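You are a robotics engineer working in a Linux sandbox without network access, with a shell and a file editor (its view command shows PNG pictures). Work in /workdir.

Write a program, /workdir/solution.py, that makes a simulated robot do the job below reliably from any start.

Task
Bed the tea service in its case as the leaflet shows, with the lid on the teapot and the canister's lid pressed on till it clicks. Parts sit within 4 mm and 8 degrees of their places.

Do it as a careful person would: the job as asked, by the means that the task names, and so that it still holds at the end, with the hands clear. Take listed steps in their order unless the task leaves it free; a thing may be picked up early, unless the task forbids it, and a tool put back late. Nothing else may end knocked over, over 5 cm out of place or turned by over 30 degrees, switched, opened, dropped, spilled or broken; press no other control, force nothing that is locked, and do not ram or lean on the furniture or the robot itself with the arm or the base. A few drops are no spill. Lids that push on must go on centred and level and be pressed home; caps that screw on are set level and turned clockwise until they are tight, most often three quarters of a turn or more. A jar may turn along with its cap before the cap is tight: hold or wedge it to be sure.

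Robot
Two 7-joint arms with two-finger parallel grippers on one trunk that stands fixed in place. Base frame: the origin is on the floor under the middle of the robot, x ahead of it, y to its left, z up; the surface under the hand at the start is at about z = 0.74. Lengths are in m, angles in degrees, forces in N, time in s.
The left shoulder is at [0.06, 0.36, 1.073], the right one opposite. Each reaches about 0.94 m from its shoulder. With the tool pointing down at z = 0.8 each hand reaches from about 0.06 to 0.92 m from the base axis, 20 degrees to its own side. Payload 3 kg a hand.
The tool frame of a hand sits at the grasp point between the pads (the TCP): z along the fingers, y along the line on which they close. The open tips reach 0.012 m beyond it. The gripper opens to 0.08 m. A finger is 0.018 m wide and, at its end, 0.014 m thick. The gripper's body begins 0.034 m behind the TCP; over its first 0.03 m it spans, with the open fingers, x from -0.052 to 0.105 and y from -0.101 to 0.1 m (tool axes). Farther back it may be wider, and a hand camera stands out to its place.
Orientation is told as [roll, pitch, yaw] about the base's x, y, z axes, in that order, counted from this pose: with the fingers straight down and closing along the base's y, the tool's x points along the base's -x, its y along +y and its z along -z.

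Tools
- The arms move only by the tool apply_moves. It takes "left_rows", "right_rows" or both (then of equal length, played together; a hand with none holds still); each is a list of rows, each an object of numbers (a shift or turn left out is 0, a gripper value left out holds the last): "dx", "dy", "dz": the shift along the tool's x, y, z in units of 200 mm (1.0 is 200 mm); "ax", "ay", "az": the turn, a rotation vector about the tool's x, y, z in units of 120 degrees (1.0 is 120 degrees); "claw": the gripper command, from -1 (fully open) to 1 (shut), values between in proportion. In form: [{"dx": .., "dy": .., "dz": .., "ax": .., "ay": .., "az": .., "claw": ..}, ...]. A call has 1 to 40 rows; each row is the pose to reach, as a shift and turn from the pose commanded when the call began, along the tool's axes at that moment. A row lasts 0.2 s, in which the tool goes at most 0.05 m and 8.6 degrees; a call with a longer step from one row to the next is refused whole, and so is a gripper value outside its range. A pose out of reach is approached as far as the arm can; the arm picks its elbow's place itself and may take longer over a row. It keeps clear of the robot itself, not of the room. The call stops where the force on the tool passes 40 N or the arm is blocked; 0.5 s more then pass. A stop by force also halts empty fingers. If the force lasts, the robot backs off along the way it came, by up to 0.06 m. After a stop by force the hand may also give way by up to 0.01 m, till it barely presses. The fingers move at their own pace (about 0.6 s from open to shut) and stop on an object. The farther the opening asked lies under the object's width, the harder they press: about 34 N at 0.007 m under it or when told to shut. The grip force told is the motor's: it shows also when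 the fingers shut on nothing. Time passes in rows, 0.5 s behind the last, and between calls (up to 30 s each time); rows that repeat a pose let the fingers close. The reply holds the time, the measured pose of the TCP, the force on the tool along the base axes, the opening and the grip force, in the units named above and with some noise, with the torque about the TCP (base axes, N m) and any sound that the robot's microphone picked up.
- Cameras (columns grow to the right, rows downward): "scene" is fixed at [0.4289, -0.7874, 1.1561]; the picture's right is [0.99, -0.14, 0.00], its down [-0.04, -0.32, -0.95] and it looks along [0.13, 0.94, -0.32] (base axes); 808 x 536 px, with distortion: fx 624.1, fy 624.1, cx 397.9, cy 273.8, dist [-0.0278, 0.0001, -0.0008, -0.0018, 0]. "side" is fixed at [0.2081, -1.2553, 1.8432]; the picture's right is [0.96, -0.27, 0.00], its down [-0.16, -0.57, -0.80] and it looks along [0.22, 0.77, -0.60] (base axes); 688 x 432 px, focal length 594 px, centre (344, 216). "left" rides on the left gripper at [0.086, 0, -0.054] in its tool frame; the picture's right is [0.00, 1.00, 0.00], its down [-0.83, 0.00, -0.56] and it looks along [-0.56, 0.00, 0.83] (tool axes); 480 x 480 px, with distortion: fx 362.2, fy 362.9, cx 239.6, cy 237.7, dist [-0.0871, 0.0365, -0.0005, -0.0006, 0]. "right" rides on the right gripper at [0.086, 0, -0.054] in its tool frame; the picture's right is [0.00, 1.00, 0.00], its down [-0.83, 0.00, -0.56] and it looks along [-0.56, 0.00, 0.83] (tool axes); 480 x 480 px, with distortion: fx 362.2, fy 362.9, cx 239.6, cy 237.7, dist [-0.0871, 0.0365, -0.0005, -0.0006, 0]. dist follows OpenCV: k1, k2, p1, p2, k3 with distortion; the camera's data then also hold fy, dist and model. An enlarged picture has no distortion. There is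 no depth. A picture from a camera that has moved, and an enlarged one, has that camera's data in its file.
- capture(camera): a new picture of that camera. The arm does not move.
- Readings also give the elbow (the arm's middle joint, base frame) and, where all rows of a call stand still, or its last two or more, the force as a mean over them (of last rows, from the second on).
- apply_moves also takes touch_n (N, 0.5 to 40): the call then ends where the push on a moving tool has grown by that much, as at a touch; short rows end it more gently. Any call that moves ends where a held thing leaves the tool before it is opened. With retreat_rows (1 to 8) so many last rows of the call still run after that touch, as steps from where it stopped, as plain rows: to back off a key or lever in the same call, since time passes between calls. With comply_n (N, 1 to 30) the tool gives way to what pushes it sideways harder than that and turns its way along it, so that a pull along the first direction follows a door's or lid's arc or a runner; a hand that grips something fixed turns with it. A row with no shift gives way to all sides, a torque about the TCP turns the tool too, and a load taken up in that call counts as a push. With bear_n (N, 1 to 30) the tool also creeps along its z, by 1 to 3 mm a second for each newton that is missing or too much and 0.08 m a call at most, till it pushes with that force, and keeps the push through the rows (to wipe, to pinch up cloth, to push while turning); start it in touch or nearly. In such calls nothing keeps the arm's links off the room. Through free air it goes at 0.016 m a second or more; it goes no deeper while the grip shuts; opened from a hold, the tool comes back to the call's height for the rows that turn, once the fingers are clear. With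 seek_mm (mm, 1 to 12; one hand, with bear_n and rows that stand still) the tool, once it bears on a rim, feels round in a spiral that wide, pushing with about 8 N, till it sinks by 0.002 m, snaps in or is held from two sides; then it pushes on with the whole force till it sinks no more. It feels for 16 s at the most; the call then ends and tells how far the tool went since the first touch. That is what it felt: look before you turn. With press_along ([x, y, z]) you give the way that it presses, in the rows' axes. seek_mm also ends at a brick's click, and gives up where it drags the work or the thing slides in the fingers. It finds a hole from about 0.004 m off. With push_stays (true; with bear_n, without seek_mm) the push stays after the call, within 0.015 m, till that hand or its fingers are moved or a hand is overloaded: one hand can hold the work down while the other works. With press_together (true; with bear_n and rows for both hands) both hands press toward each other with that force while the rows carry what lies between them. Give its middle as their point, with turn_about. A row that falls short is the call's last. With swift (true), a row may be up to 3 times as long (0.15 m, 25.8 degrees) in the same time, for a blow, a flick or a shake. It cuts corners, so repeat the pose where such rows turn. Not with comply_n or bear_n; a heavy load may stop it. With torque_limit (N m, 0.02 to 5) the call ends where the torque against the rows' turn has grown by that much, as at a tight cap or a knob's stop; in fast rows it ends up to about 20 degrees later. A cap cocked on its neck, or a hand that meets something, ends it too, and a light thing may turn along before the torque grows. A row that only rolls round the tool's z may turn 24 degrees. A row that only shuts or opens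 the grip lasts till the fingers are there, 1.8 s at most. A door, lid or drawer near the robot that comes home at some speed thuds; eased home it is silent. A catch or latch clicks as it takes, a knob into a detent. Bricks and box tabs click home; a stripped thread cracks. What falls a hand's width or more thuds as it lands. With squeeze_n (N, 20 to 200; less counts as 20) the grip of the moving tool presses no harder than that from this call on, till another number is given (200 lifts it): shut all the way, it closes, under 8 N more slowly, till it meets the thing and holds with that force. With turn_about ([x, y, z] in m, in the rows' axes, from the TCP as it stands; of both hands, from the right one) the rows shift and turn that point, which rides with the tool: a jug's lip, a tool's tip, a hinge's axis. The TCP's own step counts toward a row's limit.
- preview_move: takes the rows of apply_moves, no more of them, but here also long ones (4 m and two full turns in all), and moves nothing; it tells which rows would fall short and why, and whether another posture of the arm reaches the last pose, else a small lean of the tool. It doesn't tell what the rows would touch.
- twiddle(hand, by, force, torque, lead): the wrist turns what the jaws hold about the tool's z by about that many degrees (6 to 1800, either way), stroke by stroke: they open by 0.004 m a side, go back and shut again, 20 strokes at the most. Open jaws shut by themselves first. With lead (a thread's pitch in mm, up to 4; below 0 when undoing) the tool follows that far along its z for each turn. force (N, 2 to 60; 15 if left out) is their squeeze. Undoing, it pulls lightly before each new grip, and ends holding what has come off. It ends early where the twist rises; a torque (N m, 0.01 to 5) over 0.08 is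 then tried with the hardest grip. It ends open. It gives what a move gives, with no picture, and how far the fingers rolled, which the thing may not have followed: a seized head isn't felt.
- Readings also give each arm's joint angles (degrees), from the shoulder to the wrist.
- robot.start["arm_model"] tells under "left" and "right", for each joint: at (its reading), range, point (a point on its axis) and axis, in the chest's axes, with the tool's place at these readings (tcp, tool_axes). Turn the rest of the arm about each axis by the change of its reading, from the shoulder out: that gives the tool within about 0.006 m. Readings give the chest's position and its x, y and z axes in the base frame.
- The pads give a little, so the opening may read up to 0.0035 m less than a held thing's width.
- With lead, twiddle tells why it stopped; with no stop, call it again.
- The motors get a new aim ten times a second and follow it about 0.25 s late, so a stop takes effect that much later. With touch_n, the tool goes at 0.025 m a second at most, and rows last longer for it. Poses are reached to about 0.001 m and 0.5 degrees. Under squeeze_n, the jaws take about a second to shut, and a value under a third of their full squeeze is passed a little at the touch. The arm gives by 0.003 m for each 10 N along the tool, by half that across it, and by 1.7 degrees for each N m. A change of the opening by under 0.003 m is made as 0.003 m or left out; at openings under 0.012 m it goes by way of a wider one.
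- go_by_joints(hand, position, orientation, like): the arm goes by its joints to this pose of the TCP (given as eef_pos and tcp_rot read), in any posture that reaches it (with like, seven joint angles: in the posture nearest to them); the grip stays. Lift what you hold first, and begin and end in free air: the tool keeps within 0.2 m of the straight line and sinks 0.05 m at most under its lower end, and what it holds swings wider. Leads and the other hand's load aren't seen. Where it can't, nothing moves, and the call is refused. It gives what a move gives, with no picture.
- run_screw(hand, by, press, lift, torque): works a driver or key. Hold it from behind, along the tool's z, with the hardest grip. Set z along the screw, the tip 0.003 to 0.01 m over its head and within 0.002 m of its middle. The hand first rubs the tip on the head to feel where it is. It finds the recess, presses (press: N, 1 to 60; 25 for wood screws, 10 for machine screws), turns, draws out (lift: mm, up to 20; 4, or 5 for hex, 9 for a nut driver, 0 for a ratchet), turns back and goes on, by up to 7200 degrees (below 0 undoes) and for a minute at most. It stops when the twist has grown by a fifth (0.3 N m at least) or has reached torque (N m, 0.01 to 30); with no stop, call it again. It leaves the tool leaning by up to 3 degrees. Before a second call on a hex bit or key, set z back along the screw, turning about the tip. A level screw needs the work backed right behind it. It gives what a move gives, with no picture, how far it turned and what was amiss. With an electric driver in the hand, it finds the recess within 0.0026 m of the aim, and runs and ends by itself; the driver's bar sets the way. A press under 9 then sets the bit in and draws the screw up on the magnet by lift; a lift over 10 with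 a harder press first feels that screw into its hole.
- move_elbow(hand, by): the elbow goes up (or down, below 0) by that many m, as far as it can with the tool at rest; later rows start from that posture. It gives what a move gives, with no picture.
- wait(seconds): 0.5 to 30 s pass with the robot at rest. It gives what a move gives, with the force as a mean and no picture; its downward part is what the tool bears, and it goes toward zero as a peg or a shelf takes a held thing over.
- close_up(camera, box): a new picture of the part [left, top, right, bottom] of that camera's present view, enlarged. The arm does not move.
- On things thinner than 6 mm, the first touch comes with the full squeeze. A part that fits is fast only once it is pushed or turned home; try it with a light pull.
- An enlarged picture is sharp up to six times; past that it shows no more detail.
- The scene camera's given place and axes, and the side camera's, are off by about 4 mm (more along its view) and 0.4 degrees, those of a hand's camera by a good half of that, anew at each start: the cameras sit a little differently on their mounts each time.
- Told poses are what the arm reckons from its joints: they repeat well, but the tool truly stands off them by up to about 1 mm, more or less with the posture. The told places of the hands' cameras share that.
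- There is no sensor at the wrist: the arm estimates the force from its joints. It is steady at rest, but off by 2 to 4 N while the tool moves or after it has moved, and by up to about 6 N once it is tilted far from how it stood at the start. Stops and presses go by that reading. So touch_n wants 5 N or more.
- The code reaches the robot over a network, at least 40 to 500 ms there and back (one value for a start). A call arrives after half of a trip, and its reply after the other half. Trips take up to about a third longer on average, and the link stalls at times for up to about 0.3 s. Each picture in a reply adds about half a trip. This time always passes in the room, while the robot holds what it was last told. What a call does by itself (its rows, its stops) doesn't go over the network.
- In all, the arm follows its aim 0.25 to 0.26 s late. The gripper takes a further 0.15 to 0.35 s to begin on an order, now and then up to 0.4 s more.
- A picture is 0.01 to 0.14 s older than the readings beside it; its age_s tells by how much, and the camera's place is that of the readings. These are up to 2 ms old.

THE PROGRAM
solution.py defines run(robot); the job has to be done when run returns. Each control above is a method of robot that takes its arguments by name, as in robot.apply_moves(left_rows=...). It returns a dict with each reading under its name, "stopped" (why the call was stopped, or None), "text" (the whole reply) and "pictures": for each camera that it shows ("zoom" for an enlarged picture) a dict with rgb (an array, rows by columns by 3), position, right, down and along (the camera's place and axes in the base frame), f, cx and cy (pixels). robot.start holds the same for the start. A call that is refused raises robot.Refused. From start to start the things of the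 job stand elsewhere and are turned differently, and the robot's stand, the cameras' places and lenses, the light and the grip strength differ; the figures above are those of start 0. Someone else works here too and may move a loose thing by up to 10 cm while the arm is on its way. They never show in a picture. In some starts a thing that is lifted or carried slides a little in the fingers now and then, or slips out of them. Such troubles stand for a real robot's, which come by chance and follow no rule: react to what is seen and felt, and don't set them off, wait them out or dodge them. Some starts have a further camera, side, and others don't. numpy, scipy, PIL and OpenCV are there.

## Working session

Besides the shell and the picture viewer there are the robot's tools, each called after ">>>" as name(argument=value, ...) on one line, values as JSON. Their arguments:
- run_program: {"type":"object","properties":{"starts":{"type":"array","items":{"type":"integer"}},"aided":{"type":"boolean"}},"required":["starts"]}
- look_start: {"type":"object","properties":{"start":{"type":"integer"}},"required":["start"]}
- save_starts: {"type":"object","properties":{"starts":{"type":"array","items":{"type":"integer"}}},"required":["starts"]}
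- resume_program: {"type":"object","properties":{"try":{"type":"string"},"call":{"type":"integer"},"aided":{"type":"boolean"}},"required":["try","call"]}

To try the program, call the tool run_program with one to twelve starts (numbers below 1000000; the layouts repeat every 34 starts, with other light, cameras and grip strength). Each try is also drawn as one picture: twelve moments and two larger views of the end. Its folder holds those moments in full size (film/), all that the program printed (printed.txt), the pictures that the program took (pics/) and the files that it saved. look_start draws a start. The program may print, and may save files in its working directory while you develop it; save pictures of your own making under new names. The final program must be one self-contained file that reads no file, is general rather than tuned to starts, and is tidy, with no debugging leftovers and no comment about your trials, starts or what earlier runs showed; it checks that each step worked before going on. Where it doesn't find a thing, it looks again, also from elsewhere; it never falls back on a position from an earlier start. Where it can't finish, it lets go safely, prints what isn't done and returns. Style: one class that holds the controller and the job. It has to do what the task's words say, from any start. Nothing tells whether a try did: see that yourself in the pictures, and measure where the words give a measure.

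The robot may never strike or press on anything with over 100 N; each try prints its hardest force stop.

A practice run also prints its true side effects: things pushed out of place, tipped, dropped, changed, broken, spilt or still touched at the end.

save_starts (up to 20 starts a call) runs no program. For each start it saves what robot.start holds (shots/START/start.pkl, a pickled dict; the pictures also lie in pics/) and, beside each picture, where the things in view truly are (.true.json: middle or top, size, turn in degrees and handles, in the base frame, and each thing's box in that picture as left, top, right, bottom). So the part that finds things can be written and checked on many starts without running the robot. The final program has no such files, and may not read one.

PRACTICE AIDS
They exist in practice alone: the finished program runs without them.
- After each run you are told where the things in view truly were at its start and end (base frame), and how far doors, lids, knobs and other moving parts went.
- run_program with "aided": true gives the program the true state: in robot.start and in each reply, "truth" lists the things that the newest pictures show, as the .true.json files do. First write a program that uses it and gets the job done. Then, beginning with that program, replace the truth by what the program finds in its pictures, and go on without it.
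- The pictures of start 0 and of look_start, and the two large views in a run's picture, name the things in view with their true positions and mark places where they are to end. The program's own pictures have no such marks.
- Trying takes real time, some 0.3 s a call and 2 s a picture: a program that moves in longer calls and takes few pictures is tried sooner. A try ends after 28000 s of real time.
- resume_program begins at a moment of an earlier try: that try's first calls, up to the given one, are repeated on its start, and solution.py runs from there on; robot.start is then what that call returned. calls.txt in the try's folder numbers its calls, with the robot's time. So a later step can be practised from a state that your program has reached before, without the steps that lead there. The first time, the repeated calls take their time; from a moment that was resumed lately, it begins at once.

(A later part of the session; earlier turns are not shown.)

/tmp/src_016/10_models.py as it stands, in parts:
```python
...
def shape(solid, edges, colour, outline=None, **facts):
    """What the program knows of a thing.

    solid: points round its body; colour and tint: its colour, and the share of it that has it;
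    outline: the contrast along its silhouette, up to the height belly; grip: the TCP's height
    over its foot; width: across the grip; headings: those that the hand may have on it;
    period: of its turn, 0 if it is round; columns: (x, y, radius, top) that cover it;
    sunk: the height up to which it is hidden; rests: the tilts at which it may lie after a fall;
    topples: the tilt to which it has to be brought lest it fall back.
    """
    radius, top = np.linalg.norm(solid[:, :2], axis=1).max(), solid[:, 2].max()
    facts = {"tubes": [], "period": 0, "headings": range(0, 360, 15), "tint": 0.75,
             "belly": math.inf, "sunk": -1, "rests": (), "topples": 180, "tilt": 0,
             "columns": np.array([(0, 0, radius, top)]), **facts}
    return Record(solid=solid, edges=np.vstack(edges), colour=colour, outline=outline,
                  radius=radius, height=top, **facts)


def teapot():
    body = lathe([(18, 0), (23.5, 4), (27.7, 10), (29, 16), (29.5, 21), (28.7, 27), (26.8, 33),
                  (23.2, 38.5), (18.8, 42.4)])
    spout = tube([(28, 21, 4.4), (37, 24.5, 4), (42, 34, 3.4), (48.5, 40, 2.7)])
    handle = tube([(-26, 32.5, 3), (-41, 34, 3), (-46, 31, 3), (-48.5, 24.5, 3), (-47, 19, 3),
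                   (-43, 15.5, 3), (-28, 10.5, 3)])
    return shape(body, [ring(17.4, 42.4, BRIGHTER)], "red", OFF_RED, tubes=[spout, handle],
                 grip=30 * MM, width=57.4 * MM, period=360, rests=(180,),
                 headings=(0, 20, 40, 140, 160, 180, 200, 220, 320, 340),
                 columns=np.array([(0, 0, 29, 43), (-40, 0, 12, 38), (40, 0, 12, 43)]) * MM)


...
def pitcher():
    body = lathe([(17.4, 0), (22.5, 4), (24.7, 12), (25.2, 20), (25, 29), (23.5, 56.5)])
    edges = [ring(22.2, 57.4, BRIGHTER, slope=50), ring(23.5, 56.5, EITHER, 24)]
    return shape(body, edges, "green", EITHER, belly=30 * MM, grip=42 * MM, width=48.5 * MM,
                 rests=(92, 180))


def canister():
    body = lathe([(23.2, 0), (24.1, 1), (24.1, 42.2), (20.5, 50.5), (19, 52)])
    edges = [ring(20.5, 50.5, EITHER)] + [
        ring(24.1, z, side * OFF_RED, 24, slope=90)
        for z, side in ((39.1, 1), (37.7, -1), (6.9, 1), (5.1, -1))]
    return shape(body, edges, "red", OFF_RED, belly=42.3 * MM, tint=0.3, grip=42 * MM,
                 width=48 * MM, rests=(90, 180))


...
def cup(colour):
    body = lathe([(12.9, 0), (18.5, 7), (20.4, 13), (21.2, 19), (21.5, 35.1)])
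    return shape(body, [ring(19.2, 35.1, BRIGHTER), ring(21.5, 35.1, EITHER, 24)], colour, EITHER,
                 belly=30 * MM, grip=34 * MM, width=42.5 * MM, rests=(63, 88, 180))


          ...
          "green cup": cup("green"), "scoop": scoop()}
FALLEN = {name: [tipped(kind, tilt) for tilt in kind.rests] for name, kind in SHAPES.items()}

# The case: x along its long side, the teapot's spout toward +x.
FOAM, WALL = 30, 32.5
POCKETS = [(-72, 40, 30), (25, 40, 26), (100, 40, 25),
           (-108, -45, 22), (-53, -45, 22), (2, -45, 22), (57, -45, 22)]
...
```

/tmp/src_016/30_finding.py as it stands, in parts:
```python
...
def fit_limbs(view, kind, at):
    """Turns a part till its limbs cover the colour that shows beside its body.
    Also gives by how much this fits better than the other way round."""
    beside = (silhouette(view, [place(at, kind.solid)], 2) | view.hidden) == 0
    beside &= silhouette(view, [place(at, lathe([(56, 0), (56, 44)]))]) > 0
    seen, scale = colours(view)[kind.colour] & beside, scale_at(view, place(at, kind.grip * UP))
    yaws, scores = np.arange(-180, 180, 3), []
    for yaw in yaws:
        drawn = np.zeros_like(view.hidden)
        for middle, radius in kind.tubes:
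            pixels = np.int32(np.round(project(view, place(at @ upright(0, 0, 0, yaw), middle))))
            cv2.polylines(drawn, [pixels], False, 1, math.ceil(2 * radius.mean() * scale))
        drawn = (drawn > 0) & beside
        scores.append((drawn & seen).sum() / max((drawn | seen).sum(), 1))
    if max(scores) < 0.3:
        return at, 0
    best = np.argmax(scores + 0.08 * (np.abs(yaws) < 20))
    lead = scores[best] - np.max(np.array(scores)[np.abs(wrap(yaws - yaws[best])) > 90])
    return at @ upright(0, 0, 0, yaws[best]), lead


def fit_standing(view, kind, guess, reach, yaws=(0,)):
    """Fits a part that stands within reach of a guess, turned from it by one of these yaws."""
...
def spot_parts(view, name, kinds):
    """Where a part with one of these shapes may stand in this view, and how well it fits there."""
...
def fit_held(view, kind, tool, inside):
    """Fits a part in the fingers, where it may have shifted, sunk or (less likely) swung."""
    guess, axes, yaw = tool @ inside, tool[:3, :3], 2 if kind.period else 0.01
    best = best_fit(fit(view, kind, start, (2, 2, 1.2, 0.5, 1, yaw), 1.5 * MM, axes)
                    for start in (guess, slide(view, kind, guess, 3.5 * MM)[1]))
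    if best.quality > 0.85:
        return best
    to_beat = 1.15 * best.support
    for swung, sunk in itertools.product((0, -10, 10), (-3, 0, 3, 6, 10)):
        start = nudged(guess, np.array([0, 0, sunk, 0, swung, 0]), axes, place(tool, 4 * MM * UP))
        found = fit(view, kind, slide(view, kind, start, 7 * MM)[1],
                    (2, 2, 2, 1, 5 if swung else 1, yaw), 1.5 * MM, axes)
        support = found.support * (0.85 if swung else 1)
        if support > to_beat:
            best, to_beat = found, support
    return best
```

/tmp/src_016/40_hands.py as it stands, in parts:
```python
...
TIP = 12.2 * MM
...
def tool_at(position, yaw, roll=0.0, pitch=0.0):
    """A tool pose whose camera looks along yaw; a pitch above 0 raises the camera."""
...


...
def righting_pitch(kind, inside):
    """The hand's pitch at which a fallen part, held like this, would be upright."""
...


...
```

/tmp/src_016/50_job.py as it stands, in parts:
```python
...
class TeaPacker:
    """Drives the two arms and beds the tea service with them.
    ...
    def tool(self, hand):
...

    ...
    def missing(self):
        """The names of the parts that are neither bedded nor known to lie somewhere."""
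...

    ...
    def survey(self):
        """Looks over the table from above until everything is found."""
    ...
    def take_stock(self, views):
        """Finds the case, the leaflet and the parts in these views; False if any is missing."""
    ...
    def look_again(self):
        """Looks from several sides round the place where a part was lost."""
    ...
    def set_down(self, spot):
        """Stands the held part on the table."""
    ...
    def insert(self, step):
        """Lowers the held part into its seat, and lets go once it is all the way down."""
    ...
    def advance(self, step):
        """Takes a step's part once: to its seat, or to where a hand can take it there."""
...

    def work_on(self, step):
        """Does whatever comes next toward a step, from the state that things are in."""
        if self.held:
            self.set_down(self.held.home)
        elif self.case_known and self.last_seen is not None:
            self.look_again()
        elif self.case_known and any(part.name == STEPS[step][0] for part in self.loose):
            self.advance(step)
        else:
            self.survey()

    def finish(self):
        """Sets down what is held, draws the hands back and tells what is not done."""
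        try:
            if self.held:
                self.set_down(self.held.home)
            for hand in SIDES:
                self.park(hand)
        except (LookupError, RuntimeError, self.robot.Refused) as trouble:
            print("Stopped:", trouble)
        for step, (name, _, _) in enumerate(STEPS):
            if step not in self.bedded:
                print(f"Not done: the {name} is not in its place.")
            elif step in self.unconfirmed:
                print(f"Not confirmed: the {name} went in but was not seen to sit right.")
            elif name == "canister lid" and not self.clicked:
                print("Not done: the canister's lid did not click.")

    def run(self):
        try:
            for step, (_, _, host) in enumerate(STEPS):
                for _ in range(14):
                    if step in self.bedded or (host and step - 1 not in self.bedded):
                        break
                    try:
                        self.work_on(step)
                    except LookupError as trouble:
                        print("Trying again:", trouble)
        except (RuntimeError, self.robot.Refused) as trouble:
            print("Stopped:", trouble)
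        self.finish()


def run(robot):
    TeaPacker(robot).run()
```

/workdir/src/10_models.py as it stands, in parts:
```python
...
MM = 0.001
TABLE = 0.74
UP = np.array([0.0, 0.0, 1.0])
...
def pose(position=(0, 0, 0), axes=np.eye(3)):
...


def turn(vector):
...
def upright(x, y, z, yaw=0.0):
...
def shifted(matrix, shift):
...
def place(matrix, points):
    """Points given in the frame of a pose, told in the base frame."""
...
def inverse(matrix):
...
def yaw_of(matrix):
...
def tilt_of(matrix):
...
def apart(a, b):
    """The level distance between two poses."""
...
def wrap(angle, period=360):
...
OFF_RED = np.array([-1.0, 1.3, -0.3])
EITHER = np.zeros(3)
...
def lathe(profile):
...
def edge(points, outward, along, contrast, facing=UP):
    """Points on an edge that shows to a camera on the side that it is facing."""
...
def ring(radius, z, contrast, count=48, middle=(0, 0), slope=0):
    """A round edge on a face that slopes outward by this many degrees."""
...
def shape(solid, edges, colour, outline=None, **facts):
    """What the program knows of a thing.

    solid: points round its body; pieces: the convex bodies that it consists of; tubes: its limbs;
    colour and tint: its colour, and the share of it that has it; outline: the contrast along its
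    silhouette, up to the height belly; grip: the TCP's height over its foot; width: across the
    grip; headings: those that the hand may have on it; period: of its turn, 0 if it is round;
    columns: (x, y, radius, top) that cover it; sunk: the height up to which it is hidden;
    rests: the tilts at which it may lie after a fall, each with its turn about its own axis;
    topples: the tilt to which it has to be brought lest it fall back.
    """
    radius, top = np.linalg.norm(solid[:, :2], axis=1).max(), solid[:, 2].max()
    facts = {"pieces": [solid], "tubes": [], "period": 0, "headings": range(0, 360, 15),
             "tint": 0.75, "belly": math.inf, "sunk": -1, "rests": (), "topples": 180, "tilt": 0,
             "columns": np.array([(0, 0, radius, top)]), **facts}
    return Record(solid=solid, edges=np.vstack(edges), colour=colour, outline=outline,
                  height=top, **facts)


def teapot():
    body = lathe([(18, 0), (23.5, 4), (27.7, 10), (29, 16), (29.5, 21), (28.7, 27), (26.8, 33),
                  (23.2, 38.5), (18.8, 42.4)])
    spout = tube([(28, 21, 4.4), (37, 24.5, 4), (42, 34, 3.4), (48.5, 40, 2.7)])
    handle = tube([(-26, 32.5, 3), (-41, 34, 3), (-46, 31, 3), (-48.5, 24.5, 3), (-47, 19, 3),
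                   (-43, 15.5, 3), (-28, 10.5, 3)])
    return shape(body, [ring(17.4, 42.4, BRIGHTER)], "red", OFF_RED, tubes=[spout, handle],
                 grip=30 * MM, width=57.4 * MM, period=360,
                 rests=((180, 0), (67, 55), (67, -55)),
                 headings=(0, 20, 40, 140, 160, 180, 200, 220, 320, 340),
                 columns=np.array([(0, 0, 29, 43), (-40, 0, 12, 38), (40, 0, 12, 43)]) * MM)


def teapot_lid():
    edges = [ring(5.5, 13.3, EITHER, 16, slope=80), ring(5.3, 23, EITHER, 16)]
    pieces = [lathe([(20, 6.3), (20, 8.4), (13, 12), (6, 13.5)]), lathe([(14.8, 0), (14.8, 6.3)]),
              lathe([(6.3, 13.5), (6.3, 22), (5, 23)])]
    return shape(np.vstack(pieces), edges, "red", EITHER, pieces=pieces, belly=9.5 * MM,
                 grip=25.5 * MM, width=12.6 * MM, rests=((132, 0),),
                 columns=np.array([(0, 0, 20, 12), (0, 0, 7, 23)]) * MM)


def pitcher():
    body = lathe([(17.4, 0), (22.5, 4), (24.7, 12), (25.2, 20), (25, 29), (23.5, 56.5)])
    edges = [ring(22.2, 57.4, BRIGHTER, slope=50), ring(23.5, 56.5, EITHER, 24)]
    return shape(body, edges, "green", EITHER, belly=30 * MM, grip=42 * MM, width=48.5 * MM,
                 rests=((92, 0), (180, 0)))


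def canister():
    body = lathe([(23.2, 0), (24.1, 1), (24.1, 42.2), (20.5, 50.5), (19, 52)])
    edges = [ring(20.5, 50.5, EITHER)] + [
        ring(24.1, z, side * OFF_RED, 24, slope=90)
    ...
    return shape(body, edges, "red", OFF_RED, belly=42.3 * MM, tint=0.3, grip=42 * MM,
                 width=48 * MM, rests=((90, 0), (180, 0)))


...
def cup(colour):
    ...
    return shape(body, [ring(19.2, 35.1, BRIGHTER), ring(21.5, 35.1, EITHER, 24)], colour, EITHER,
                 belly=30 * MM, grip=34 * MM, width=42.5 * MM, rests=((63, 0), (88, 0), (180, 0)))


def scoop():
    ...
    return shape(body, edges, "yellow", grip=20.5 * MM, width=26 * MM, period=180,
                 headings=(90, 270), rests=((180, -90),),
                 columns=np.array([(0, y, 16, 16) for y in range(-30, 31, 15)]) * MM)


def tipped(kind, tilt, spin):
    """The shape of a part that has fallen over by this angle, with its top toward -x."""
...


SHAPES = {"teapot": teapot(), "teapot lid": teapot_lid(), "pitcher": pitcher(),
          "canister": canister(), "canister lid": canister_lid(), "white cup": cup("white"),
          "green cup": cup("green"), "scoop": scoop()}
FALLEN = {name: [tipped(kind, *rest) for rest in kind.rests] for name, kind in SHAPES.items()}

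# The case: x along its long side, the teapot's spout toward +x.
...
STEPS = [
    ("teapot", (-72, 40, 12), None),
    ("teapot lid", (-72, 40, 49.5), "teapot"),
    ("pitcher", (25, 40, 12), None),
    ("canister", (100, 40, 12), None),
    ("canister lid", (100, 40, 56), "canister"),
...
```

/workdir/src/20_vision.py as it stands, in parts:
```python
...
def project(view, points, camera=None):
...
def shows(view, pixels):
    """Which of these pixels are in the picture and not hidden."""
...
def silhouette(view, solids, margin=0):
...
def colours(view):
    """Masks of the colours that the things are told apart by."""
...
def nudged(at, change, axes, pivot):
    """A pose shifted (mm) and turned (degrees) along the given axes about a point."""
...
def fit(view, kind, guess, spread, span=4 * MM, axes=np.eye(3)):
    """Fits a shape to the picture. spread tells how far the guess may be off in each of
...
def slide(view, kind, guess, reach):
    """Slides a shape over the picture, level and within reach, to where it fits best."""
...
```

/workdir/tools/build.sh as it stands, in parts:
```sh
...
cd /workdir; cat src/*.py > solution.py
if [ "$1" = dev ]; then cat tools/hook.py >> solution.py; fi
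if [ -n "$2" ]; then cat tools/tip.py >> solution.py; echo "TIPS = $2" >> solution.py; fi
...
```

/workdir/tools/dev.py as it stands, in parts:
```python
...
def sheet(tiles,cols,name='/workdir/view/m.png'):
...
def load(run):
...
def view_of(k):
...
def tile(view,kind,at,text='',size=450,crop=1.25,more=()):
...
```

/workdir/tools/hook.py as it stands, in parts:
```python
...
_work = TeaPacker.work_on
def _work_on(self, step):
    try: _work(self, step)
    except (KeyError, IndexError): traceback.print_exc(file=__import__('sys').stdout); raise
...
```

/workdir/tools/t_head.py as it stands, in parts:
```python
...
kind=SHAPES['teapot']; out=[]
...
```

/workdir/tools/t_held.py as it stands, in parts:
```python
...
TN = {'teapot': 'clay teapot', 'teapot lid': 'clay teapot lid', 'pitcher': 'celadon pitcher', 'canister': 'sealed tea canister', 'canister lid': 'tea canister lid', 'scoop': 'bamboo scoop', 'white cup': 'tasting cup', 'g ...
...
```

View /workdir/view/m.png

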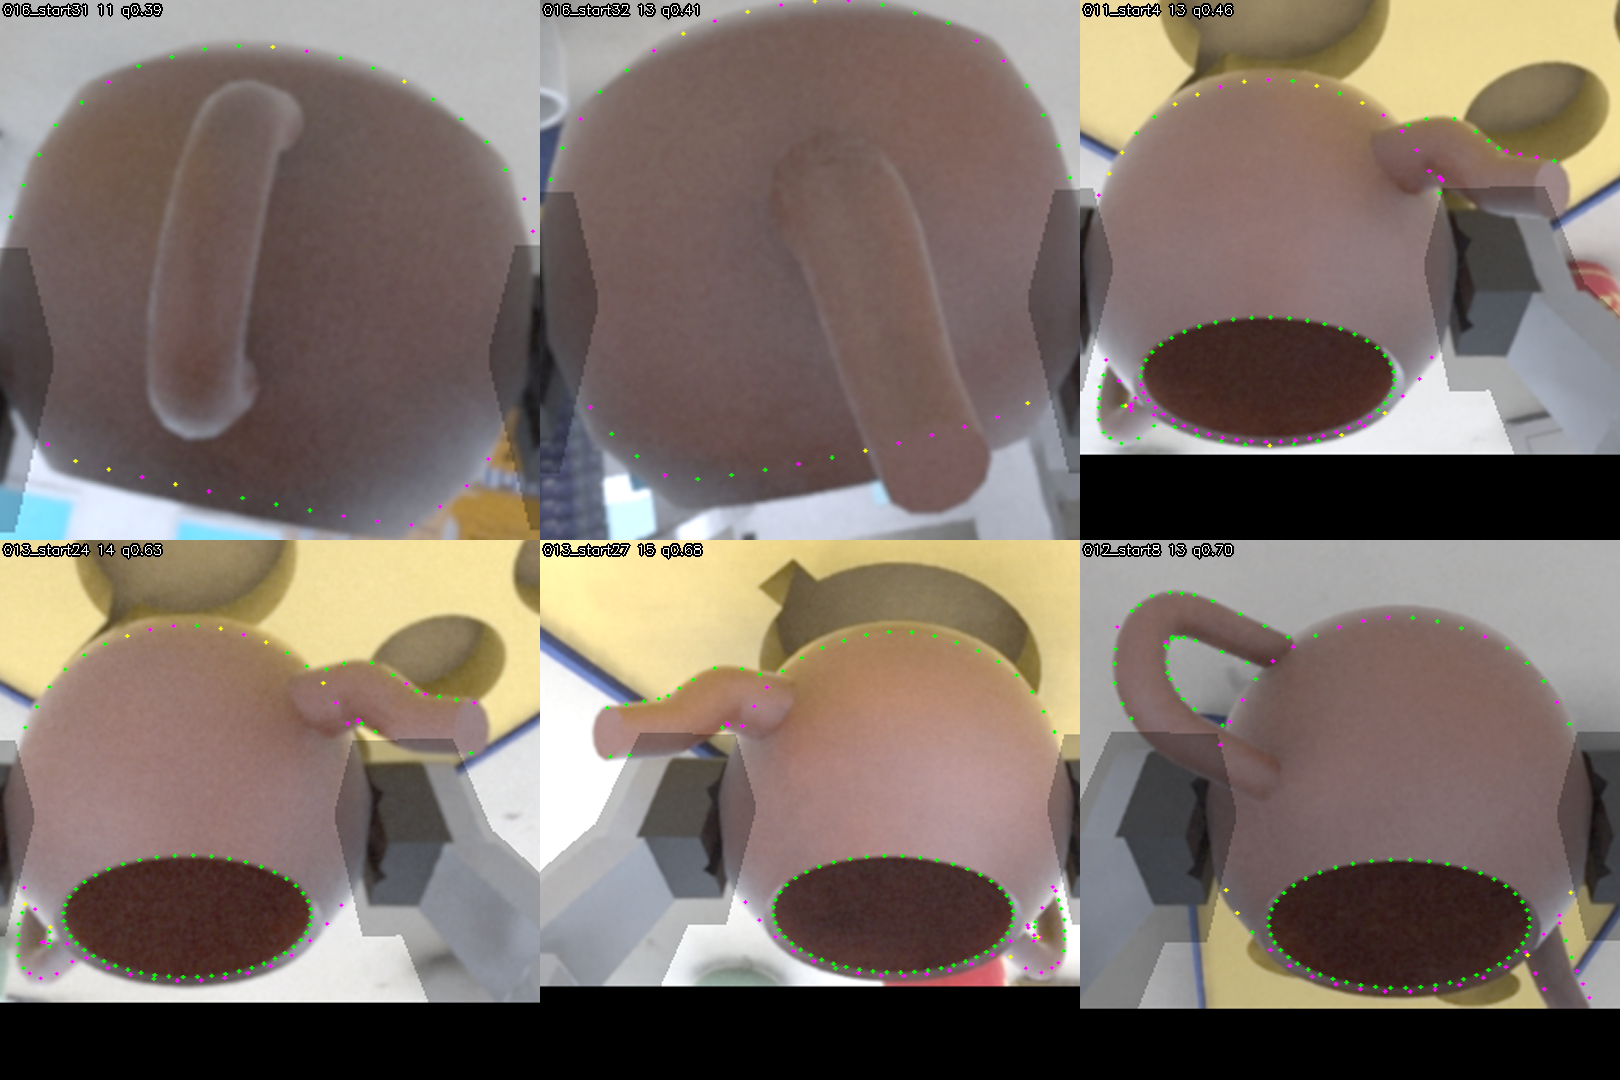

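```bash
cd /workdir/tools; cat > t_pot3.py <<'E'
from dev import *
from multiprocessing import Pool
base=SHAPES['teapot']
def var(grow=0,top=0,**k):
    s=base.solid.copy(); r=np.hypot(s[:,0],s[:,1]); s[:,:2]*=((r+np.where(s[:,2]>.04,top,grow)*MM)/r)[:,None]
    return Record(**{**vars(base),'solid':s,'pieces':[s],**k})
VAR={'now':base,'E':var(outline=EITHER),'E.4':var(.4,.8,outline=EITHER),'E.7':var(.7,1.2,outline=EITHER),'R.4':var(.4,.8),'E0t':var(0,1,outline=EITHER)}
def job(d):
    cv2.setNumThreads(0); L,K=load(d); out=[]
    for n,l in K.items():
        F=[f for f in l.fits if f.name=='teapot']; t=[t for t in l.truth if t['name']=='clay teapot']
        if not F or not t or t[0]['tilt']>3: continue
        f=F[-1]; v=view_of(l); c=np.array(t[0]['centre'])
        key='held' if f.spread=='held' else 'stand' if f.spread[0]==5 else 'bed'
        if key=='stand' and l.ctx!='follow_part' or np.linalg.norm(place(f.guess,21.5*MM*UP)-c)>.005: continue
        if key=='bed' and any(g.name=='teapot lid' for g in l.fits): key='bed2'
        for name,k in VAR.items():
            if key=='held': g=fit(v,k,f.guess,(2,2,1.2,.5,1,2),1.5*MM,l.tool[:3,:3])
            elif key=='stand': g=fit(v,k,f.guess,f.spread,3*MM)
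            elif key=='bed': g=fit(v,Record(**{**vars(k),'sunk':18*MM}),f.guess,f.spread,3*MM)
            else: continue
            out.append((key,name,g.quality,*(place(inverse(g.pose),c)-21.5*MM*UP)*1000,tilt_of(g.pose),wrap(yaw_of(g.pose)-t[0]['yaw'],180)))
    return out
if __name__=='__main__':
    D=sorted(d for r in ('011','012','013','015') for d in glob.glob(f'/workdir/runs/{r}_*') if glob.glob(d+'/log.pkl'))
    with Pool() as p: R=sum(p.map(job,D,1),[])
    for key in('stand','held','bed'):
        for name in VAR:
            r=np.array([x[2:] for x in R if x[:2]==(key,name)])
            if len(r): print(key,name,len(r),'q',np.percentile(r[:,0],[0,5,50]).round(2),'mean',r[:,1:].mean(0).round(2),'sd',r[:,1:].std(0).round(2))
E
export OMP_NUM_THREADS=1 OPENBLAS_NUM_THREADS=1; time python t_pot3.py
```

```text
stand now 99 q [0.2  0.49 0.71] mean [-0.2  -0.08  0.42  0.08 -0.28] sd [ 1.31  0.75  0.32  0.04 10.51]
stand E 99 q [0.48 0.56 0.76] mean [-0.25 -0.05  0.37  0.09  0.02] sd [ 1.24  0.75  0.43  0.04 10.41]
stand E.4 99 q [0.53 0.6  0.79] mean [-0.24 -0.07  0.49  0.07  0.06] sd [ 1.34  0.79  0.31  0.03 10.37]
stand E.7 99 q [0.54 0.58 0.76] mean [-0.25 -0.09  0.58  0.06  0.04] sd [ 1.45  0.83  0.3   0.03 10.53]
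stand R.4 99 q [0.19 0.5  0.72] mean [-0.2  -0.12  0.6   0.07 -0.27] sd [ 1.47  0.83  0.36  0.03 10.39]
stand E0t 99 q [0.57 0.62 0.82] mean [-0.25 -0.06  0.41  0.09  0.01] sd [ 1.26  0.76  0.37  0.03 10.31]
held now 121 q [0.46 0.58 0.68] mean [-0.86 -0.15 -0.21  0.28  2.92] sd [ 0.95  0.78  0.43  0.14 13.98]
held E 121 q [0.49 0.61 0.72] mean [-0.86 -0.15 -0.39  0.35  2.92] sd [ 0.88  0.75  0.47  0.18 13.96]
held E.4 121 q [0.54 0.7  0.8 ] mean [-0.83 -0.14 -0.23  0.26  2.91] sd [ 0.97  0.76  0.42  0.13 13.97]
held E.7 121 q [0.53 0.74 0.84] mean [-0.82 -0.14 -0.16  0.24  2.91] sd [ 1.04  0.81  0.42  0.14 13.97]
held R.4 121 q [0.55 0.6  0.73] mean [-0.82 -0.14 -0.15  0.24  2.91] sd [ 1.03  0.81  0.4   0.12 13.98]
held E0t 121 q [0.55 0.72 0.8 ] mean [-0.84 -0.15 -0.27  0.28  2.92] sd [ 0.9   0.74  0.42  0.15 13.98]
bed now 36 q [0.72 0.74 0.81] mean [-0.87  0.01  0.7   0.42 -0.09] sd [0.73 1.12 0.26 0.18 0.39]
bed E 36 q [0.77 0.8  0.88] mean [-0.75  0.03  0.65  0.35 -0.04] sd [0.69 1.04 0.24 0.17 0.37]
bed E.4 36 q [0.72 0.76 0.86] mean [-0.75  0.03  0.67  0.36 -0.04] sd [0.66 1.02 0.25 0.17 0.37]
bed E.7 36 q [0.69 0.78 0.83] mean [-0.76  0.04  0.65  0.32 -0.05] sd [0.66 0.98 0.25 0.16 0.37]
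bed R.4 36 q [0.72 0.72 0.77] mean [-0.88  0.01  0.81  0.38 -0.09] sd [0.69 1.11 0.29 0.17 0.37]
bed E0t 36 q [0.78 0.8  0.87] mean [-0.75  0.03  0.68  0.32 -0.03] sd [0.67 1.02 0.24 0.17 0.37]
real	0m14.110s
user	0m26.157s
sys	0m0.499s
```

```bash
cd /workdir; python - <<'E'
p='src/10_models.py'; s=open(p).read()
s=s.replace("(23.2, 38.5), (18.8, 42.4)])","(23.2, 38.5), (19.8, 42.4)])").replace('"red", OFF_RED, tubes=[spout, handle]','"red", EITHER, tubes=[spout, handle]')
open(p,'w').write(s)
p='src/30_finding.py'; s=open(p).read()
old=s[s.index("    to_beat = 1.15 * best.support"):]
new='''    to_beat = 1.25 * best.support
    for swung, sunk in itertools.product((0, -10, 10), (-3, 0, 3, 6, 10)):
        start = nudged(guess, np.array([0, 0, sunk, 0, swung, 0]), axes, place(tool, 4 * MM * UP))
        found = fit(view, kind, slide(view, kind, start, 7 * MM)[1],
                    (2, 2, 2, 1, 5 if swung else 1, yaw), 1.5 * MM, axes)
        support = found.support * (0.8 if swung else 1)
        off_middle = place(inverse(tool) @ found.pose, (kind.grip - 7 * MM) * UP)[1]
        if support > to_beat and found.quality > 0.6 and abs(off_middle) < 2.5 * MM:
            best, to_beat = found, support
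    return best
'''
s=s.replace(old,new); open(p,'w').write(s)
E
cd tools; cat > t_held3.py <<'E'
from dev import *
from multiprocessing import Pool
from t_held import TN
def job(d):
    cv2.setNumThreads(0); L,K=load(d); out=[]
    for n,l in K.items():
        F=[f for f in l.fits if f.spread=='held' and '@' not in f.name]
        if not F: continue
        f=F[-1]; kind=SHAPES[f.name]; t=[t for t in l.truth if t['name']==TN[f.name]]
        if not t: continue
        t=min(t,key=lambda t:np.linalg.norm(l.tool[:3,3]-t['centre']))
        if np.linalg.norm(l.tool[:3,3]-t['centre'])>.04: continue
        g=fit_held(view_of(l),kind,l.tool,inverse(l.tool)@f.guess); p=g.pose if g.quality>.5 else f.guess
        E=lambda p:(place(p,t['size'][2]/2*UP)-t['centre'])*1000
        e=E(p); dy=wrap(yaw_of(p)-t['yaw'],180) if kind.period else 0
        if max(np.hypot(*e[:2])-(f.name=='teapot'),abs(e[2]))>2.5 or abs(tilt_of(p)-t['tilt'])>4 or abs(dy)>4 or g.quality<.55 or np.linalg.norm(E(p)-E(f.guess))>3:
            print(d[14:],n,f.name,'q',round(g.quality,2),'e',e.round(1),'guess',E(f.guess).round(1),'tilt',round(tilt_of(p)),t['tilt'],'dy',round(dy),flush=True)
if __name__=='__main__':
    D=sorted(d for r in sys.argv[1:] for d in glob.glob(f'/workdir/runs/{r}_*') if glob.glob(d+'/log.pkl'))
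    with Pool() as p: p.map(job,D,1)
E
export OMP_NUM_THREADS=1 OPENBLAS_NUM_THREADS=1; time python t_held3.py 011 012 013 015; cat t_head.py
```

```text
011_start11 55 white cup q 0.88 e [ 0.8 -0.9 -0.8] guess [ 0.2 -0.6  3. ] tilt 0 0 dy 0
011_start16 77 scoop q 0.84 e [ 1.2  0.3 -1.9] guess [-0.3 -0.5 -2.6] tilt 1 6 dy 0
011_start16 78 scoop q 0.73 e [-0.2 -0.1 -1. ] guess [ 0.1  0.8 -1.2] tilt 0 6 dy 0
011_start2 78 scoop q 0.62 e [-0.2 -0.8 -0.4] guess [-1.1  0.2 -0.1] tilt 0 6 dy 0
011_start2 79 scoop q 0.64 e [ 0.1 -1.  -1. ] guess [ 0.1 -0.9 -1.2] tilt 0 7 dy 0
011_start28 18 teapot q 0.79 e [-0.9 -0.7  0.7] guess [ 0.3 -1.6  0.6] tilt 1 2 dy 64
011_start28 19 teapot q 0.83 e [0.9 0.3 1.3] guess [0.3 0.5 1.4] tilt 1 2 dy 65
011_start28 20 teapot q 0.79 e [ 0.4 -0.1  0.9] guess [ 0.5 -0.4  0.6] tilt 0 1 dy 64
011_start28 21 teapot q 0.8 e [ 0.9 -0.4  1. ] guess [ 0.6 -0.3  1.1] tilt 0 0 dy 64
011_start28 22 teapot q 0.81 e [0.5 0.6 1.4] guess [0.6 0.8 1.1] tilt 0 1 dy 64
011_start28 23 teapot q 0.85 e [0.8 0.5 0.7] guess [0.6 0.7 0.4] tilt 0 0 dy 64
011_start28 79 scoop q 0.91 e [ 1.7 -0.3 -0.3] guess [ 1.4 -0.8  5.9] tilt 0 0 dy 0
011_start29 53 green cup q 0.72 e [-2.2  1.4 -0.2] guess [-1.6  1.9 -0.6] tilt 0 2 dy 0
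012_start13 21 teapot lid q 0.5 e [-3.1 -7.   6.9] guess [-3.1 -7.   6.9] tilt 0 21 dy 0
012_start13 22 teapot lid q 0.63 e [ 0.  -0.3 -4.3] guess [-2.9  6.   3.5] tilt 0 41 dy 0
012_start13 23 teapot lid q 0.74 e [ 0.2 -1.3 -4.6] guess [-2.5  5.3  3.2] tilt 0 41 dy 0
012_start13 24 teapot lid q 0.67 e [-0.2 -2.  -4.5] guess [-2.5  4.3  3.5] tilt 0 41 dy 0
012_start13 25 teapot lid q 0.71 e [ 0.4 -2.  -3.5] guess [-2.9  4.9  3.5] tilt 0 41 dy 0
012_start13 26 teapot lid q 0.74 e [ 0.4 -1.7 -3.3] guess [-2.8  4.8  4.2] tilt 0 41 dy 0
012_start13 27 teapot lid q 0.65 e [ 0.8 -2.2 -3.4] guess [-2.7  4.5  3.8] tilt 0 41 dy 0
012_start13 28 teapot lid q 0.64 e [ 0.2 -1.9 -3.6] guess [-2.4  4.7  3. ] tilt 0 41 dy 0
012_start13 29 teapot lid q 0.63 e [ 1.8 -2.1 -3.2] guess [-5.6  1.6  2.7] tilt 11 41 dy 0
012_start18 48 white cup q 0.78 e [ 0.4 -1.4  0.6] guess [ 0.8 -1.  -3. ] tilt 0 0 dy 0
013_start47 53 green cup q 0.86 e [ 0.4 -0.9 -0.7] guess [ 0.8 -0.9 -4.3] tilt 0 1 dy 0
013_start48 24 teapot lid q 0.77 e [ 1.5  3.6 -5.4] guess [ 0.6  3.8 -5.4] tilt 0 1 dy 0
015_start31 15 pitcher q 0.51 e [ 2.6  1.8 -0.7] guess [-0.   0.7 -0.4] tilt 0 0 dy 0
015_start33 156 white cup q 0.46 e [ 0.2 -1.2 -4.5] guess [ 0.2 -1.2 -4.5] tilt 0 0 dy 0
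015_start33 157 white cup q 0.82 e [ 0.7 -2.2 -1. ] guess [ 0.4 -1.3 -4.8] tilt 0 0 dy 0
from t_held import *
def heading_fits(view, kind, at):
    """For each yaw of a part, how well its limbs cover the colour that shows beside its body."""
    beside = (silhouette(view, [place(at, kind.solid)], 2) | view.hidden) == 0
    beside &= silhouette(view, [place(at, lathe([(56, 8), (56, 44)]))]) > 0
    seen = colours(view)[kind.colour] & beside
    scale = scale_at(view, place(at, kind.grip * UP))
    scores = {}
    for yaw in range(0, 360, 3):
        drawn = np.zeros_like(view.hidden)
        for middle, radius in kind.tubes:
            pixels = project(view, place(at @ upright(0, 0, 0, yaw), middle))
            cv2.polylines(drawn, [np.int32(np.round(pixels))], False, 1, max(round(2 * radius.mean() * scale),1))
        drawn = (drawn > 0) & beside
        scores[yaw] = (drawn & seen).sum() / max((drawn | seen).sum(), 1)
    return scores
kind=SHAPES['teapot']; out=[]
for d in sorted(sum((glob.glob(f'/workdir/runs/{p}_*') for p in sys.argv[1:]),[])):
    L,K=load(d); last=None; ctx=None; n=0
    for e in L:
        if e[0]=='enter' and e[1] in('read_heading','follow_part','follow_held','plan'): ctx=e[1]
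        if e[0]=='look' and ctx in('read_heading','follow_part'):
            k=K[e[1]]; F=[f for f in k.fits if f.name=='teapot']
            T=[t for t in k.truth if t['name']=='clay teapot']
            if not F or not T: continue
            v=view_of(k); at=F[0].pose; t0=time.time()
            S=heading_fits(v,kind,at); b=max(S,key=S.get); o=max(s for y,s in S.items() if abs(wrap(y-b))>90)
            err=wrap(yaw_of(at)+b-T[0]['yaw']); rel=wrap(T[0]['yaw']-yaw_of(k.tool[:3,:3]@DOWN))
            out.append((d.split('/')[-1],k.no,ctx,round(err),round(rel),round(S[b],2),round(S[b]-o,2),round(time.time()-t0,2)))
for c in('read_heading','follow_part'):
    X=[o for o in out if o[2]==c]; print(c,len(X),'best',np.percentile([o[5] for o in X],[0,10,50]),'lead',np.percentile([o[6] for o in X],[0,10,50]),'t',np.mean([o[7] for o in X]))
    for o in X:
        if abs(o[3])>5 or o[6]<(.2 if c=='read_heading' else .08): print('  ',o)
real	1m24.042s
user	2m38.493s
sys	0m2.627s
```

```bash
cd /workdir/tools; cat > /tmp/g.py <<'E'
import sys; sys.path.insert(0,'/workdir/tools')
from dev import *
for k in FALLEN['teapot'][1:2]:
    print(k.grip,k.width,k.height)
    for m,r in k.tubes: print(np.round(m[::3]*1000).tolist())
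    P=np.vstack([m for m,r in k.tubes])
    for h in range(-60,61,15):
      for pitch in(0,-16,-30):
        g=tool_at(k.grip*UP,h,0,pitch); gap=1
        for up in np.arange(0,.06,.003):
            x,y,z=place(inverse(shifted(g,up*UP)),P).T
            d=np.max([np.abs(x)-.0095,(k.width/2-.001)-np.abs(y),np.abs(y)-(k.width/2+.024),z-TIP],axis=0); gap=min(gap,d.min())
        x,y,z=place(inverse(g),P).T
        w=np.ptp(place(inverse(g),k.solid)[:,1])
        ax=inverse(g)[:3,:3]@turn((0,-k.tilt,0))@UP
        print(h,pitch,'gap',round(gap*1000,1),'palm',round(z.min()*1000),'w',round(w*1000,1),'rp',round(righting_pitch(k,inverse(g))),'resid',round(math.degrees(math.asin(ax[1]))))
E
python /tmp/g.py
```

```text
0.03910658211080584 0.05894384507332961 0.05910658211080584
[[4.0, 23.0, 45.0], [3.0, 29.0, 50.0], [-2.0, 33.0, 55.0], [-6.0, 37.0, 60.0]]
[[-18.0, -21.0, 21.0], [-23.0, -32.0, 14.0], [-22.0, -37.0, 10.0], [-18.0, -39.0, 7.0], [-13.0, -39.0, 5.0], [-8.0, -37.0, 5.0], [-3.0, -30.0, 7.0]]
-60 0 gap 6.4 palm -24 w 56.8 rp 50 resid -53
-60 -16 gap 8.2 palm -33 w 56.8 rp 34 resid -53
-60 -30 gap 8.5 palm -40 w 56.8 rp 20 resid -53
-45 0 gap 6.4 palm -24 w 57.9 rp 59 resid -41
-45 -16 gap 5.5 palm -32 w 57.9 rp 43 resid -41
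-45 -30 gap 5.0 palm -38 w 57.9 rp 29 resid -41
-30 0 gap 2.0 palm -24 w 59.0 rp 64 resid -27
-30 -16 gap 0.6 palm -30 w 59.0 rp 48 resid -27
-30 -30 gap 0.4 palm -34 w 59.0 rp 34 resid -27
-15 0 gap -1.8 palm -24 w 58.8 rp 66 resid -14
-15 -16 gap -2.9 palm -28 w 58.8 rp 50 resid -14
-15 -30 gap -5.8 palm -30 w 58.8 rp 36 resid -14
0 0 gap -5.6 palm -24 w 58.9 rp 67 resid 0
0 -16 gap -8.5 palm -25 w 58.9 rp 51 resid 0
0 -30 gap -9.5 palm -25 w 58.9 rp 37 resid 0
15 0 gap -7.4 palm -24 w 58.7 rp 66 resid 14
15 -16 gap -8.4 palm -22 w 58.7 rp 50 resid 14
15 -30 gap -8.3 palm -19 w 58.7 rp 36 resid 14
30 0 gap 3.0 palm -24 w 58.9 rp 64 resid 27
30 -16 gap 0.2 palm -19 w 58.9 rp 48 resid 27
30 -30 gap -0.9 palm -14 w 58.9 rp 34 resid 27
45 0 gap 11.9 palm -24 w 57.8 rp 59 resid 41
45 -16 gap 7.2 palm -17 w 57.8 rp 43 resid 41
45 -30 gap 5.4 palm -9 w 57.8 rp 29 resid 41
60 0 gap 16.0 palm -24 w 56.7 rp 50 resid 53
60 -16 gap 12.3 palm -14 w 56.7 rp 34 resid 53
60 -30 gap 10.0 palm -5 w 56.7 rp 20 resid 53
```

```bash
cd /workdir; python - <<'E'
p='src/10_models.py'; s=open(p).read()
s=s.replace("period=360,\n                 rests=((180, 0), (67, 55), (67, -55)),","period=360, rests=(180,),")
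s=s.replace("rests=((132, 0),)","rests=(132,)").replace("rests=((92, 0), (180, 0))","rests=(92, 180)").replace("rests=((90, 0), (180, 0))","rests=(90, 180)").replace("rests=((63, 0), (88, 0), (180, 0))","rests=(63, 88, 180)").replace("rests=((180, -90),),","rests=(180,),")
s=s.replace("    rests: the tilts at which it may lie after a fall, each with its turn about its own axis;\n","    rests: the tilts at which it may lie after a fall;\n")
old=s[s.index("def tipped("):s.index("SHAPES = {")]
new='''def tipped(kind, tilt, spin=0, **facts):
    """The shape of a part that has fallen over by this angle, with its top toward -x,
    and has rolled about its own axis by spin."""
    axes = turn((0, -tilt, 0)) @ turn((spin - kind.headings[0]) * UP)
    solid = kind.solid @ axes.T
    _, y, z = solid.T
    middle = solid[np.abs(y) > y.max() - 0.6 * MM].mean(axis=0)
    rest = pose((-middle[0], 0, -z.min()), axes)
    sole = ring(kind.solid[kind.solid[:, 2].argmin(), 0] / MM, 0, EITHER, 24, slope=180)
    edges = kind.edges if kind.period else np.vstack([kind.edges, sole])
    points, outward, along, contrast, facing = np.split(edges, 5, axis=1)
    edges = edge(place(rest, points) / MM, outward @ axes.T, along @ axes.T, contrast,
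                 facing @ axes.T)
    period = kind.period if tilt == 180 else 360
    facts.setdefault("headings", range(0, 360, 180 if period else 15))
    if kind.tubes:
        facts["columns"] = kind.columns
    return shape(place(rest, kind.solid), [edges], kind.colour, EITHER, tint=kind.tint, tilt=tilt,
                 pieces=[place(rest, piece) for piece in kind.pieces],
                 tubes=[(place(rest, path), radius) for path, radius in kind.tubes],
                 grip=max(middle[2] - z.min() + 5 * MM, np.ptp(z) - 20 * MM, 14.5 * MM),
                 width=2 * y.max(), period=period, topples=kind.topples, **facts)


'''
s=s.replace(old,new)
s=s.replace('''FALLEN = {name: [tipped(kind, *rest) for rest in kind.rests] for name, kind in SHAPES.items()}
''','''FALLEN = {name: [tipped(kind, tilt) for tilt in kind.rests] for name, kind in SHAPES.items()}
# On its side the teapot rolls onto its handle, and the fingers have to pass beside the spout.
FALLEN["teapot"] += [tipped(SHAPES["teapot"], 67, side * 55, headings=(side * 45,))
                     for side in (-1, 1)]
''')
open(p,'w').write(s)
p='src/30_finding.py'; s=open(p).read()
s=s.replace("lathe([(56, 0), (56, 44)])","lathe([(56, 0), (56, kind.height / MM)])")
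open(p,'w').write(s)
p='src/50_job.py'; s=open(p).read()
old=s[s.index("    def work_on("):s.index("    def finish(")]
new='''    def work_on(self, step):
        """Does whatever comes next toward a step, and tells how much patience that took."""
        if self.held:
            self.set_down(self.held.home)
        elif self.case_known and self.last_seen is not None:
            self.look_again()
        elif self.case_known and any(part.name == STEPS[step][0] for part in self.loose):
            self.advance(step)
        else:
            self.survey()
            return 4
        return 1

'''
s=s.replace(old,new)
old=s[s.index("    def run(self):"):s.index("def run(robot):")]
new='''    def run(self):
        try:
            for step, (_, _, host) in enumerate(STEPS):
                patience = 0 if host and step - 1 not in self.bedded else 20
                while patience > 0 and step not in self.bedded:
                    try:
                        patience -= self.work_on(step)
                    except LookupError as trouble:
                        patience -= 2
                        print("Trying again:", trouble)
        except (RuntimeError, self.robot.Refused) as trouble:
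            print("Stopped:", trouble)
        self.finish()


'''
s=s.replace(old,new); open(p,'w').write(s)
p='tools/hook.py'; s=open(p).read()
s=s.replace("    try: _work(self, step)","    try: return _work(self, step)"); open(p,'w').write(s)
E
cd tools; python - <<'E'
from t_fall2 import *
best(16,31,(13,14,15),'teapot',536,398); best(16,31,(29,30,31),'teapot',536,394); best(14,25,(49,50,51),'teapot',662,441); best(14,25,(46,),'teapot',575,416)
best(16,0,(23,24,25),'teapot lid',429,-200); best(16,31,(25,26,27),'teapot lid',350,-193); best(16,32,(23,24,25),'teapot lid',319,-107); best(16,32,(43,44,45),'teapot lid',336,-125)
best(16,0,(13,),'teapot',479,428); best(16,32,(15,16,17),'teapot',552,204)
E
```

```text
16 31 teapot [(67, 0.9, 36, -113), (180, 0.58, -6, -143), (0, 0.53, -26, -66)]
16 31 teapot [(67, 0.75, 28, -123), (180, 0.3, -9, 171), (0, 0.35, -31, -44)]
14 25 teapot [(180, 0.83, 33, 105), (67, 0.51, 6, -24), (0, 0.4, -1, -72)]
14 25 teapot [(0, 0.75, 57, 132), (180, 0.73, 22, 129), (67, 0.46, 3, -133)]
16 0 teapot lid [(132, 0.75, 35, 58), (0, 0.31, -16, 0)]
16 31 teapot lid [(132, 0.63, 26, -34), (0, 0.43, -15, 0)]
16 32 teapot lid [(132, 0.67, 25, -87), (0, 0.3, -20, 0)]
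16 32 teapot lid [(0, 0.89, -12, 0), (132, 0.7, -14, 144)]
16 0 teapot [(0, 0.9, 62, 124), (180, 0.58, 10, -50), (67, 0.38, -1, 120)]
16 32 teapot [(0, 0.88, 53, 97), (180, 0.57, 10, -80), (67, 0.39, 0, -131)]
```

```bash
cd /workdir/tools; cat > t_stock.py <<'E'
from dev import *
from multiprocessing import Pool
from t_held import TN
def job(d):
    cv2.setNumThreads(0); L,K=load(d); V=[]
    for n,l in K.items():
        if l.ctx not in('survey','travel','swing_to','take_stock','park','lift','move') : pass
    nos=[]
    for e in L:
        if e[0]=='enter' and e[1]=='calibrate': break
        if e[0]=='look': nos.append(e[1])
    job=TeaPacker.__new__(TeaPacker); job.case=job.leaflet=None; job.case_known=False; job.loose=[]; job.bedded={}; job.upset=set()
    for m in range(4,len(nos)+1):
        ok=job.take_stock([view_of(K[n]) for n in nos[:m]])
        if ok: break
    T=[t for n in nos for t in K[n].truth]; bad=[]
    for p in job.loose:
        t=min((t for t in T if t['name']==TN[p.name]),key=lambda t:np.hypot(*(p.pose[:2,3]-t['centre'][:2])),default=None)
        e=np.hypot(*(p.pose[:2,3]-t['centre'][:2]))*1000 if t else -1
        if e>8 or e<0 or p.score<.55: bad.append((p.name,round(e),round(float(p.score),2)))
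    sc={p.name:round(float(p.score),2) for p in job.loose if 'teapot' in p.name}
    return d[14:],ok,m,len(nos),job.missing(),bad,sc
if __name__=='__main__':
    D=sorted(d for r in sys.argv[1:] for d in glob.glob(f'/workdir/runs/{r}_*') if glob.glob(d+'/log.pkl'))
    with Pool() as p: R=p.map(job,D,1)
    for r in R:
        if not r[1] or r[5] or r[2]!=r[3]: print(r)
    for n in('teapot','teapot lid'): print(n,np.percentile([r[6].get(n,0) for r in R],[0,10,50]))
E
export OMP_NUM_THREADS=1 OPENBLAS_NUM_THREADS=1; time python t_stock.py 011 012 013
```

```text
('011_start17', True, 4, 7, [], [('teapot lid', 8, 0.95)], {'teapot lid': 0.95, 'teapot': 0.91})
('012_start10', True, 4, 4, [], [('pitcher', 5, 0.5)], {'teapot lid': 0.85, 'teapot': 0.81})
('012_start9', True, 4, 4, [], [('pitcher', 5, 0.54)], {'teapot lid': 0.93, 'teapot': 0.85})
('013_start24', True, 4, 4, [], [('pitcher', 0, 0.46)], {'teapot': 0.76, 'teapot lid': 0.73})
('013_start31', True, 4, 4, [], [('pitcher', 3, 0.54)], {'teapot lid': 0.93, 'teapot': 0.79})
('013_start32', True, 4, 4, [], [('pitcher', 3, 0.44)], {'teapot': 0.91, 'teapot lid': 0.87})
('013_start44', True, 4, 4, [], [('pitcher', 2, 0.53)], {'teapot lid': 0.89, 'teapot': 0.88})
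('013_start47', True, 4, 4, [], [('pitcher', 3, 0.49)], {'teapot lid': 0.96, 'teapot': 0.94})
('013_start48', True, 4, 4, [], [('green cup', 3, 0.54)], {'teapot': 0.88, 'teapot lid': 0.78})
teapot [0.76  0.815 0.91 ]
teapot lid [0.73  0.805 0.89 ]
real	2m33.817s
user	4m41.851s
sys	0m14.425s
```

```bash
cd /workdir/tools; cat > t_pit.py <<'E'
from dev import *
from t_fall2 import best
best(16,32,(44,45),'teapot lid',336,-125); best(16,32,(45,),'teapot lid',336,-125)
T=[]; k=SHAPES['pitcher']
for d in('013_start32','013_start24','013_start47','012_start10'):
    L,K=load('/workdir/runs/'+d)
    for n in range(4):
        t=[t for t in K[n].truth if t['name']=='celadon pitcher']
        if not t: continue
        v=view_of(K[n]); g=upright(*t[0]['centre'][:2],TABLE)
        if not shows(v,project(v,g[:3,3])[None])[0]: continue
        f=fit_standing(v,k,g,22*MM); inside=(silhouette(v,[place(f.pose,k.solid)])>0)&(v.hidden==0)
        P=[p for p in spot_parts(v,'pitcher',[k]) if apart(p.pose,g)<.02]
        T.append(tile(v,k,f.pose,f"{d} {n} q{f.quality:.2f} sh{f.share:.2f} col{(colours(v)['green']&inside).sum()/max(1,inside.sum()):.2f}\n{[round(float(p.score),2) for p in P]}",380,1.8))
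sheet(T,4)
E
python t_pit.py
```

```text
16 32 teapot lid [(0, 0.89, -1, 0), (132, 0.7, -2, 144)]
16 32 teapot lid [(0, 0.89, 29, 0), (132, 0.7, 16, 144)]
```

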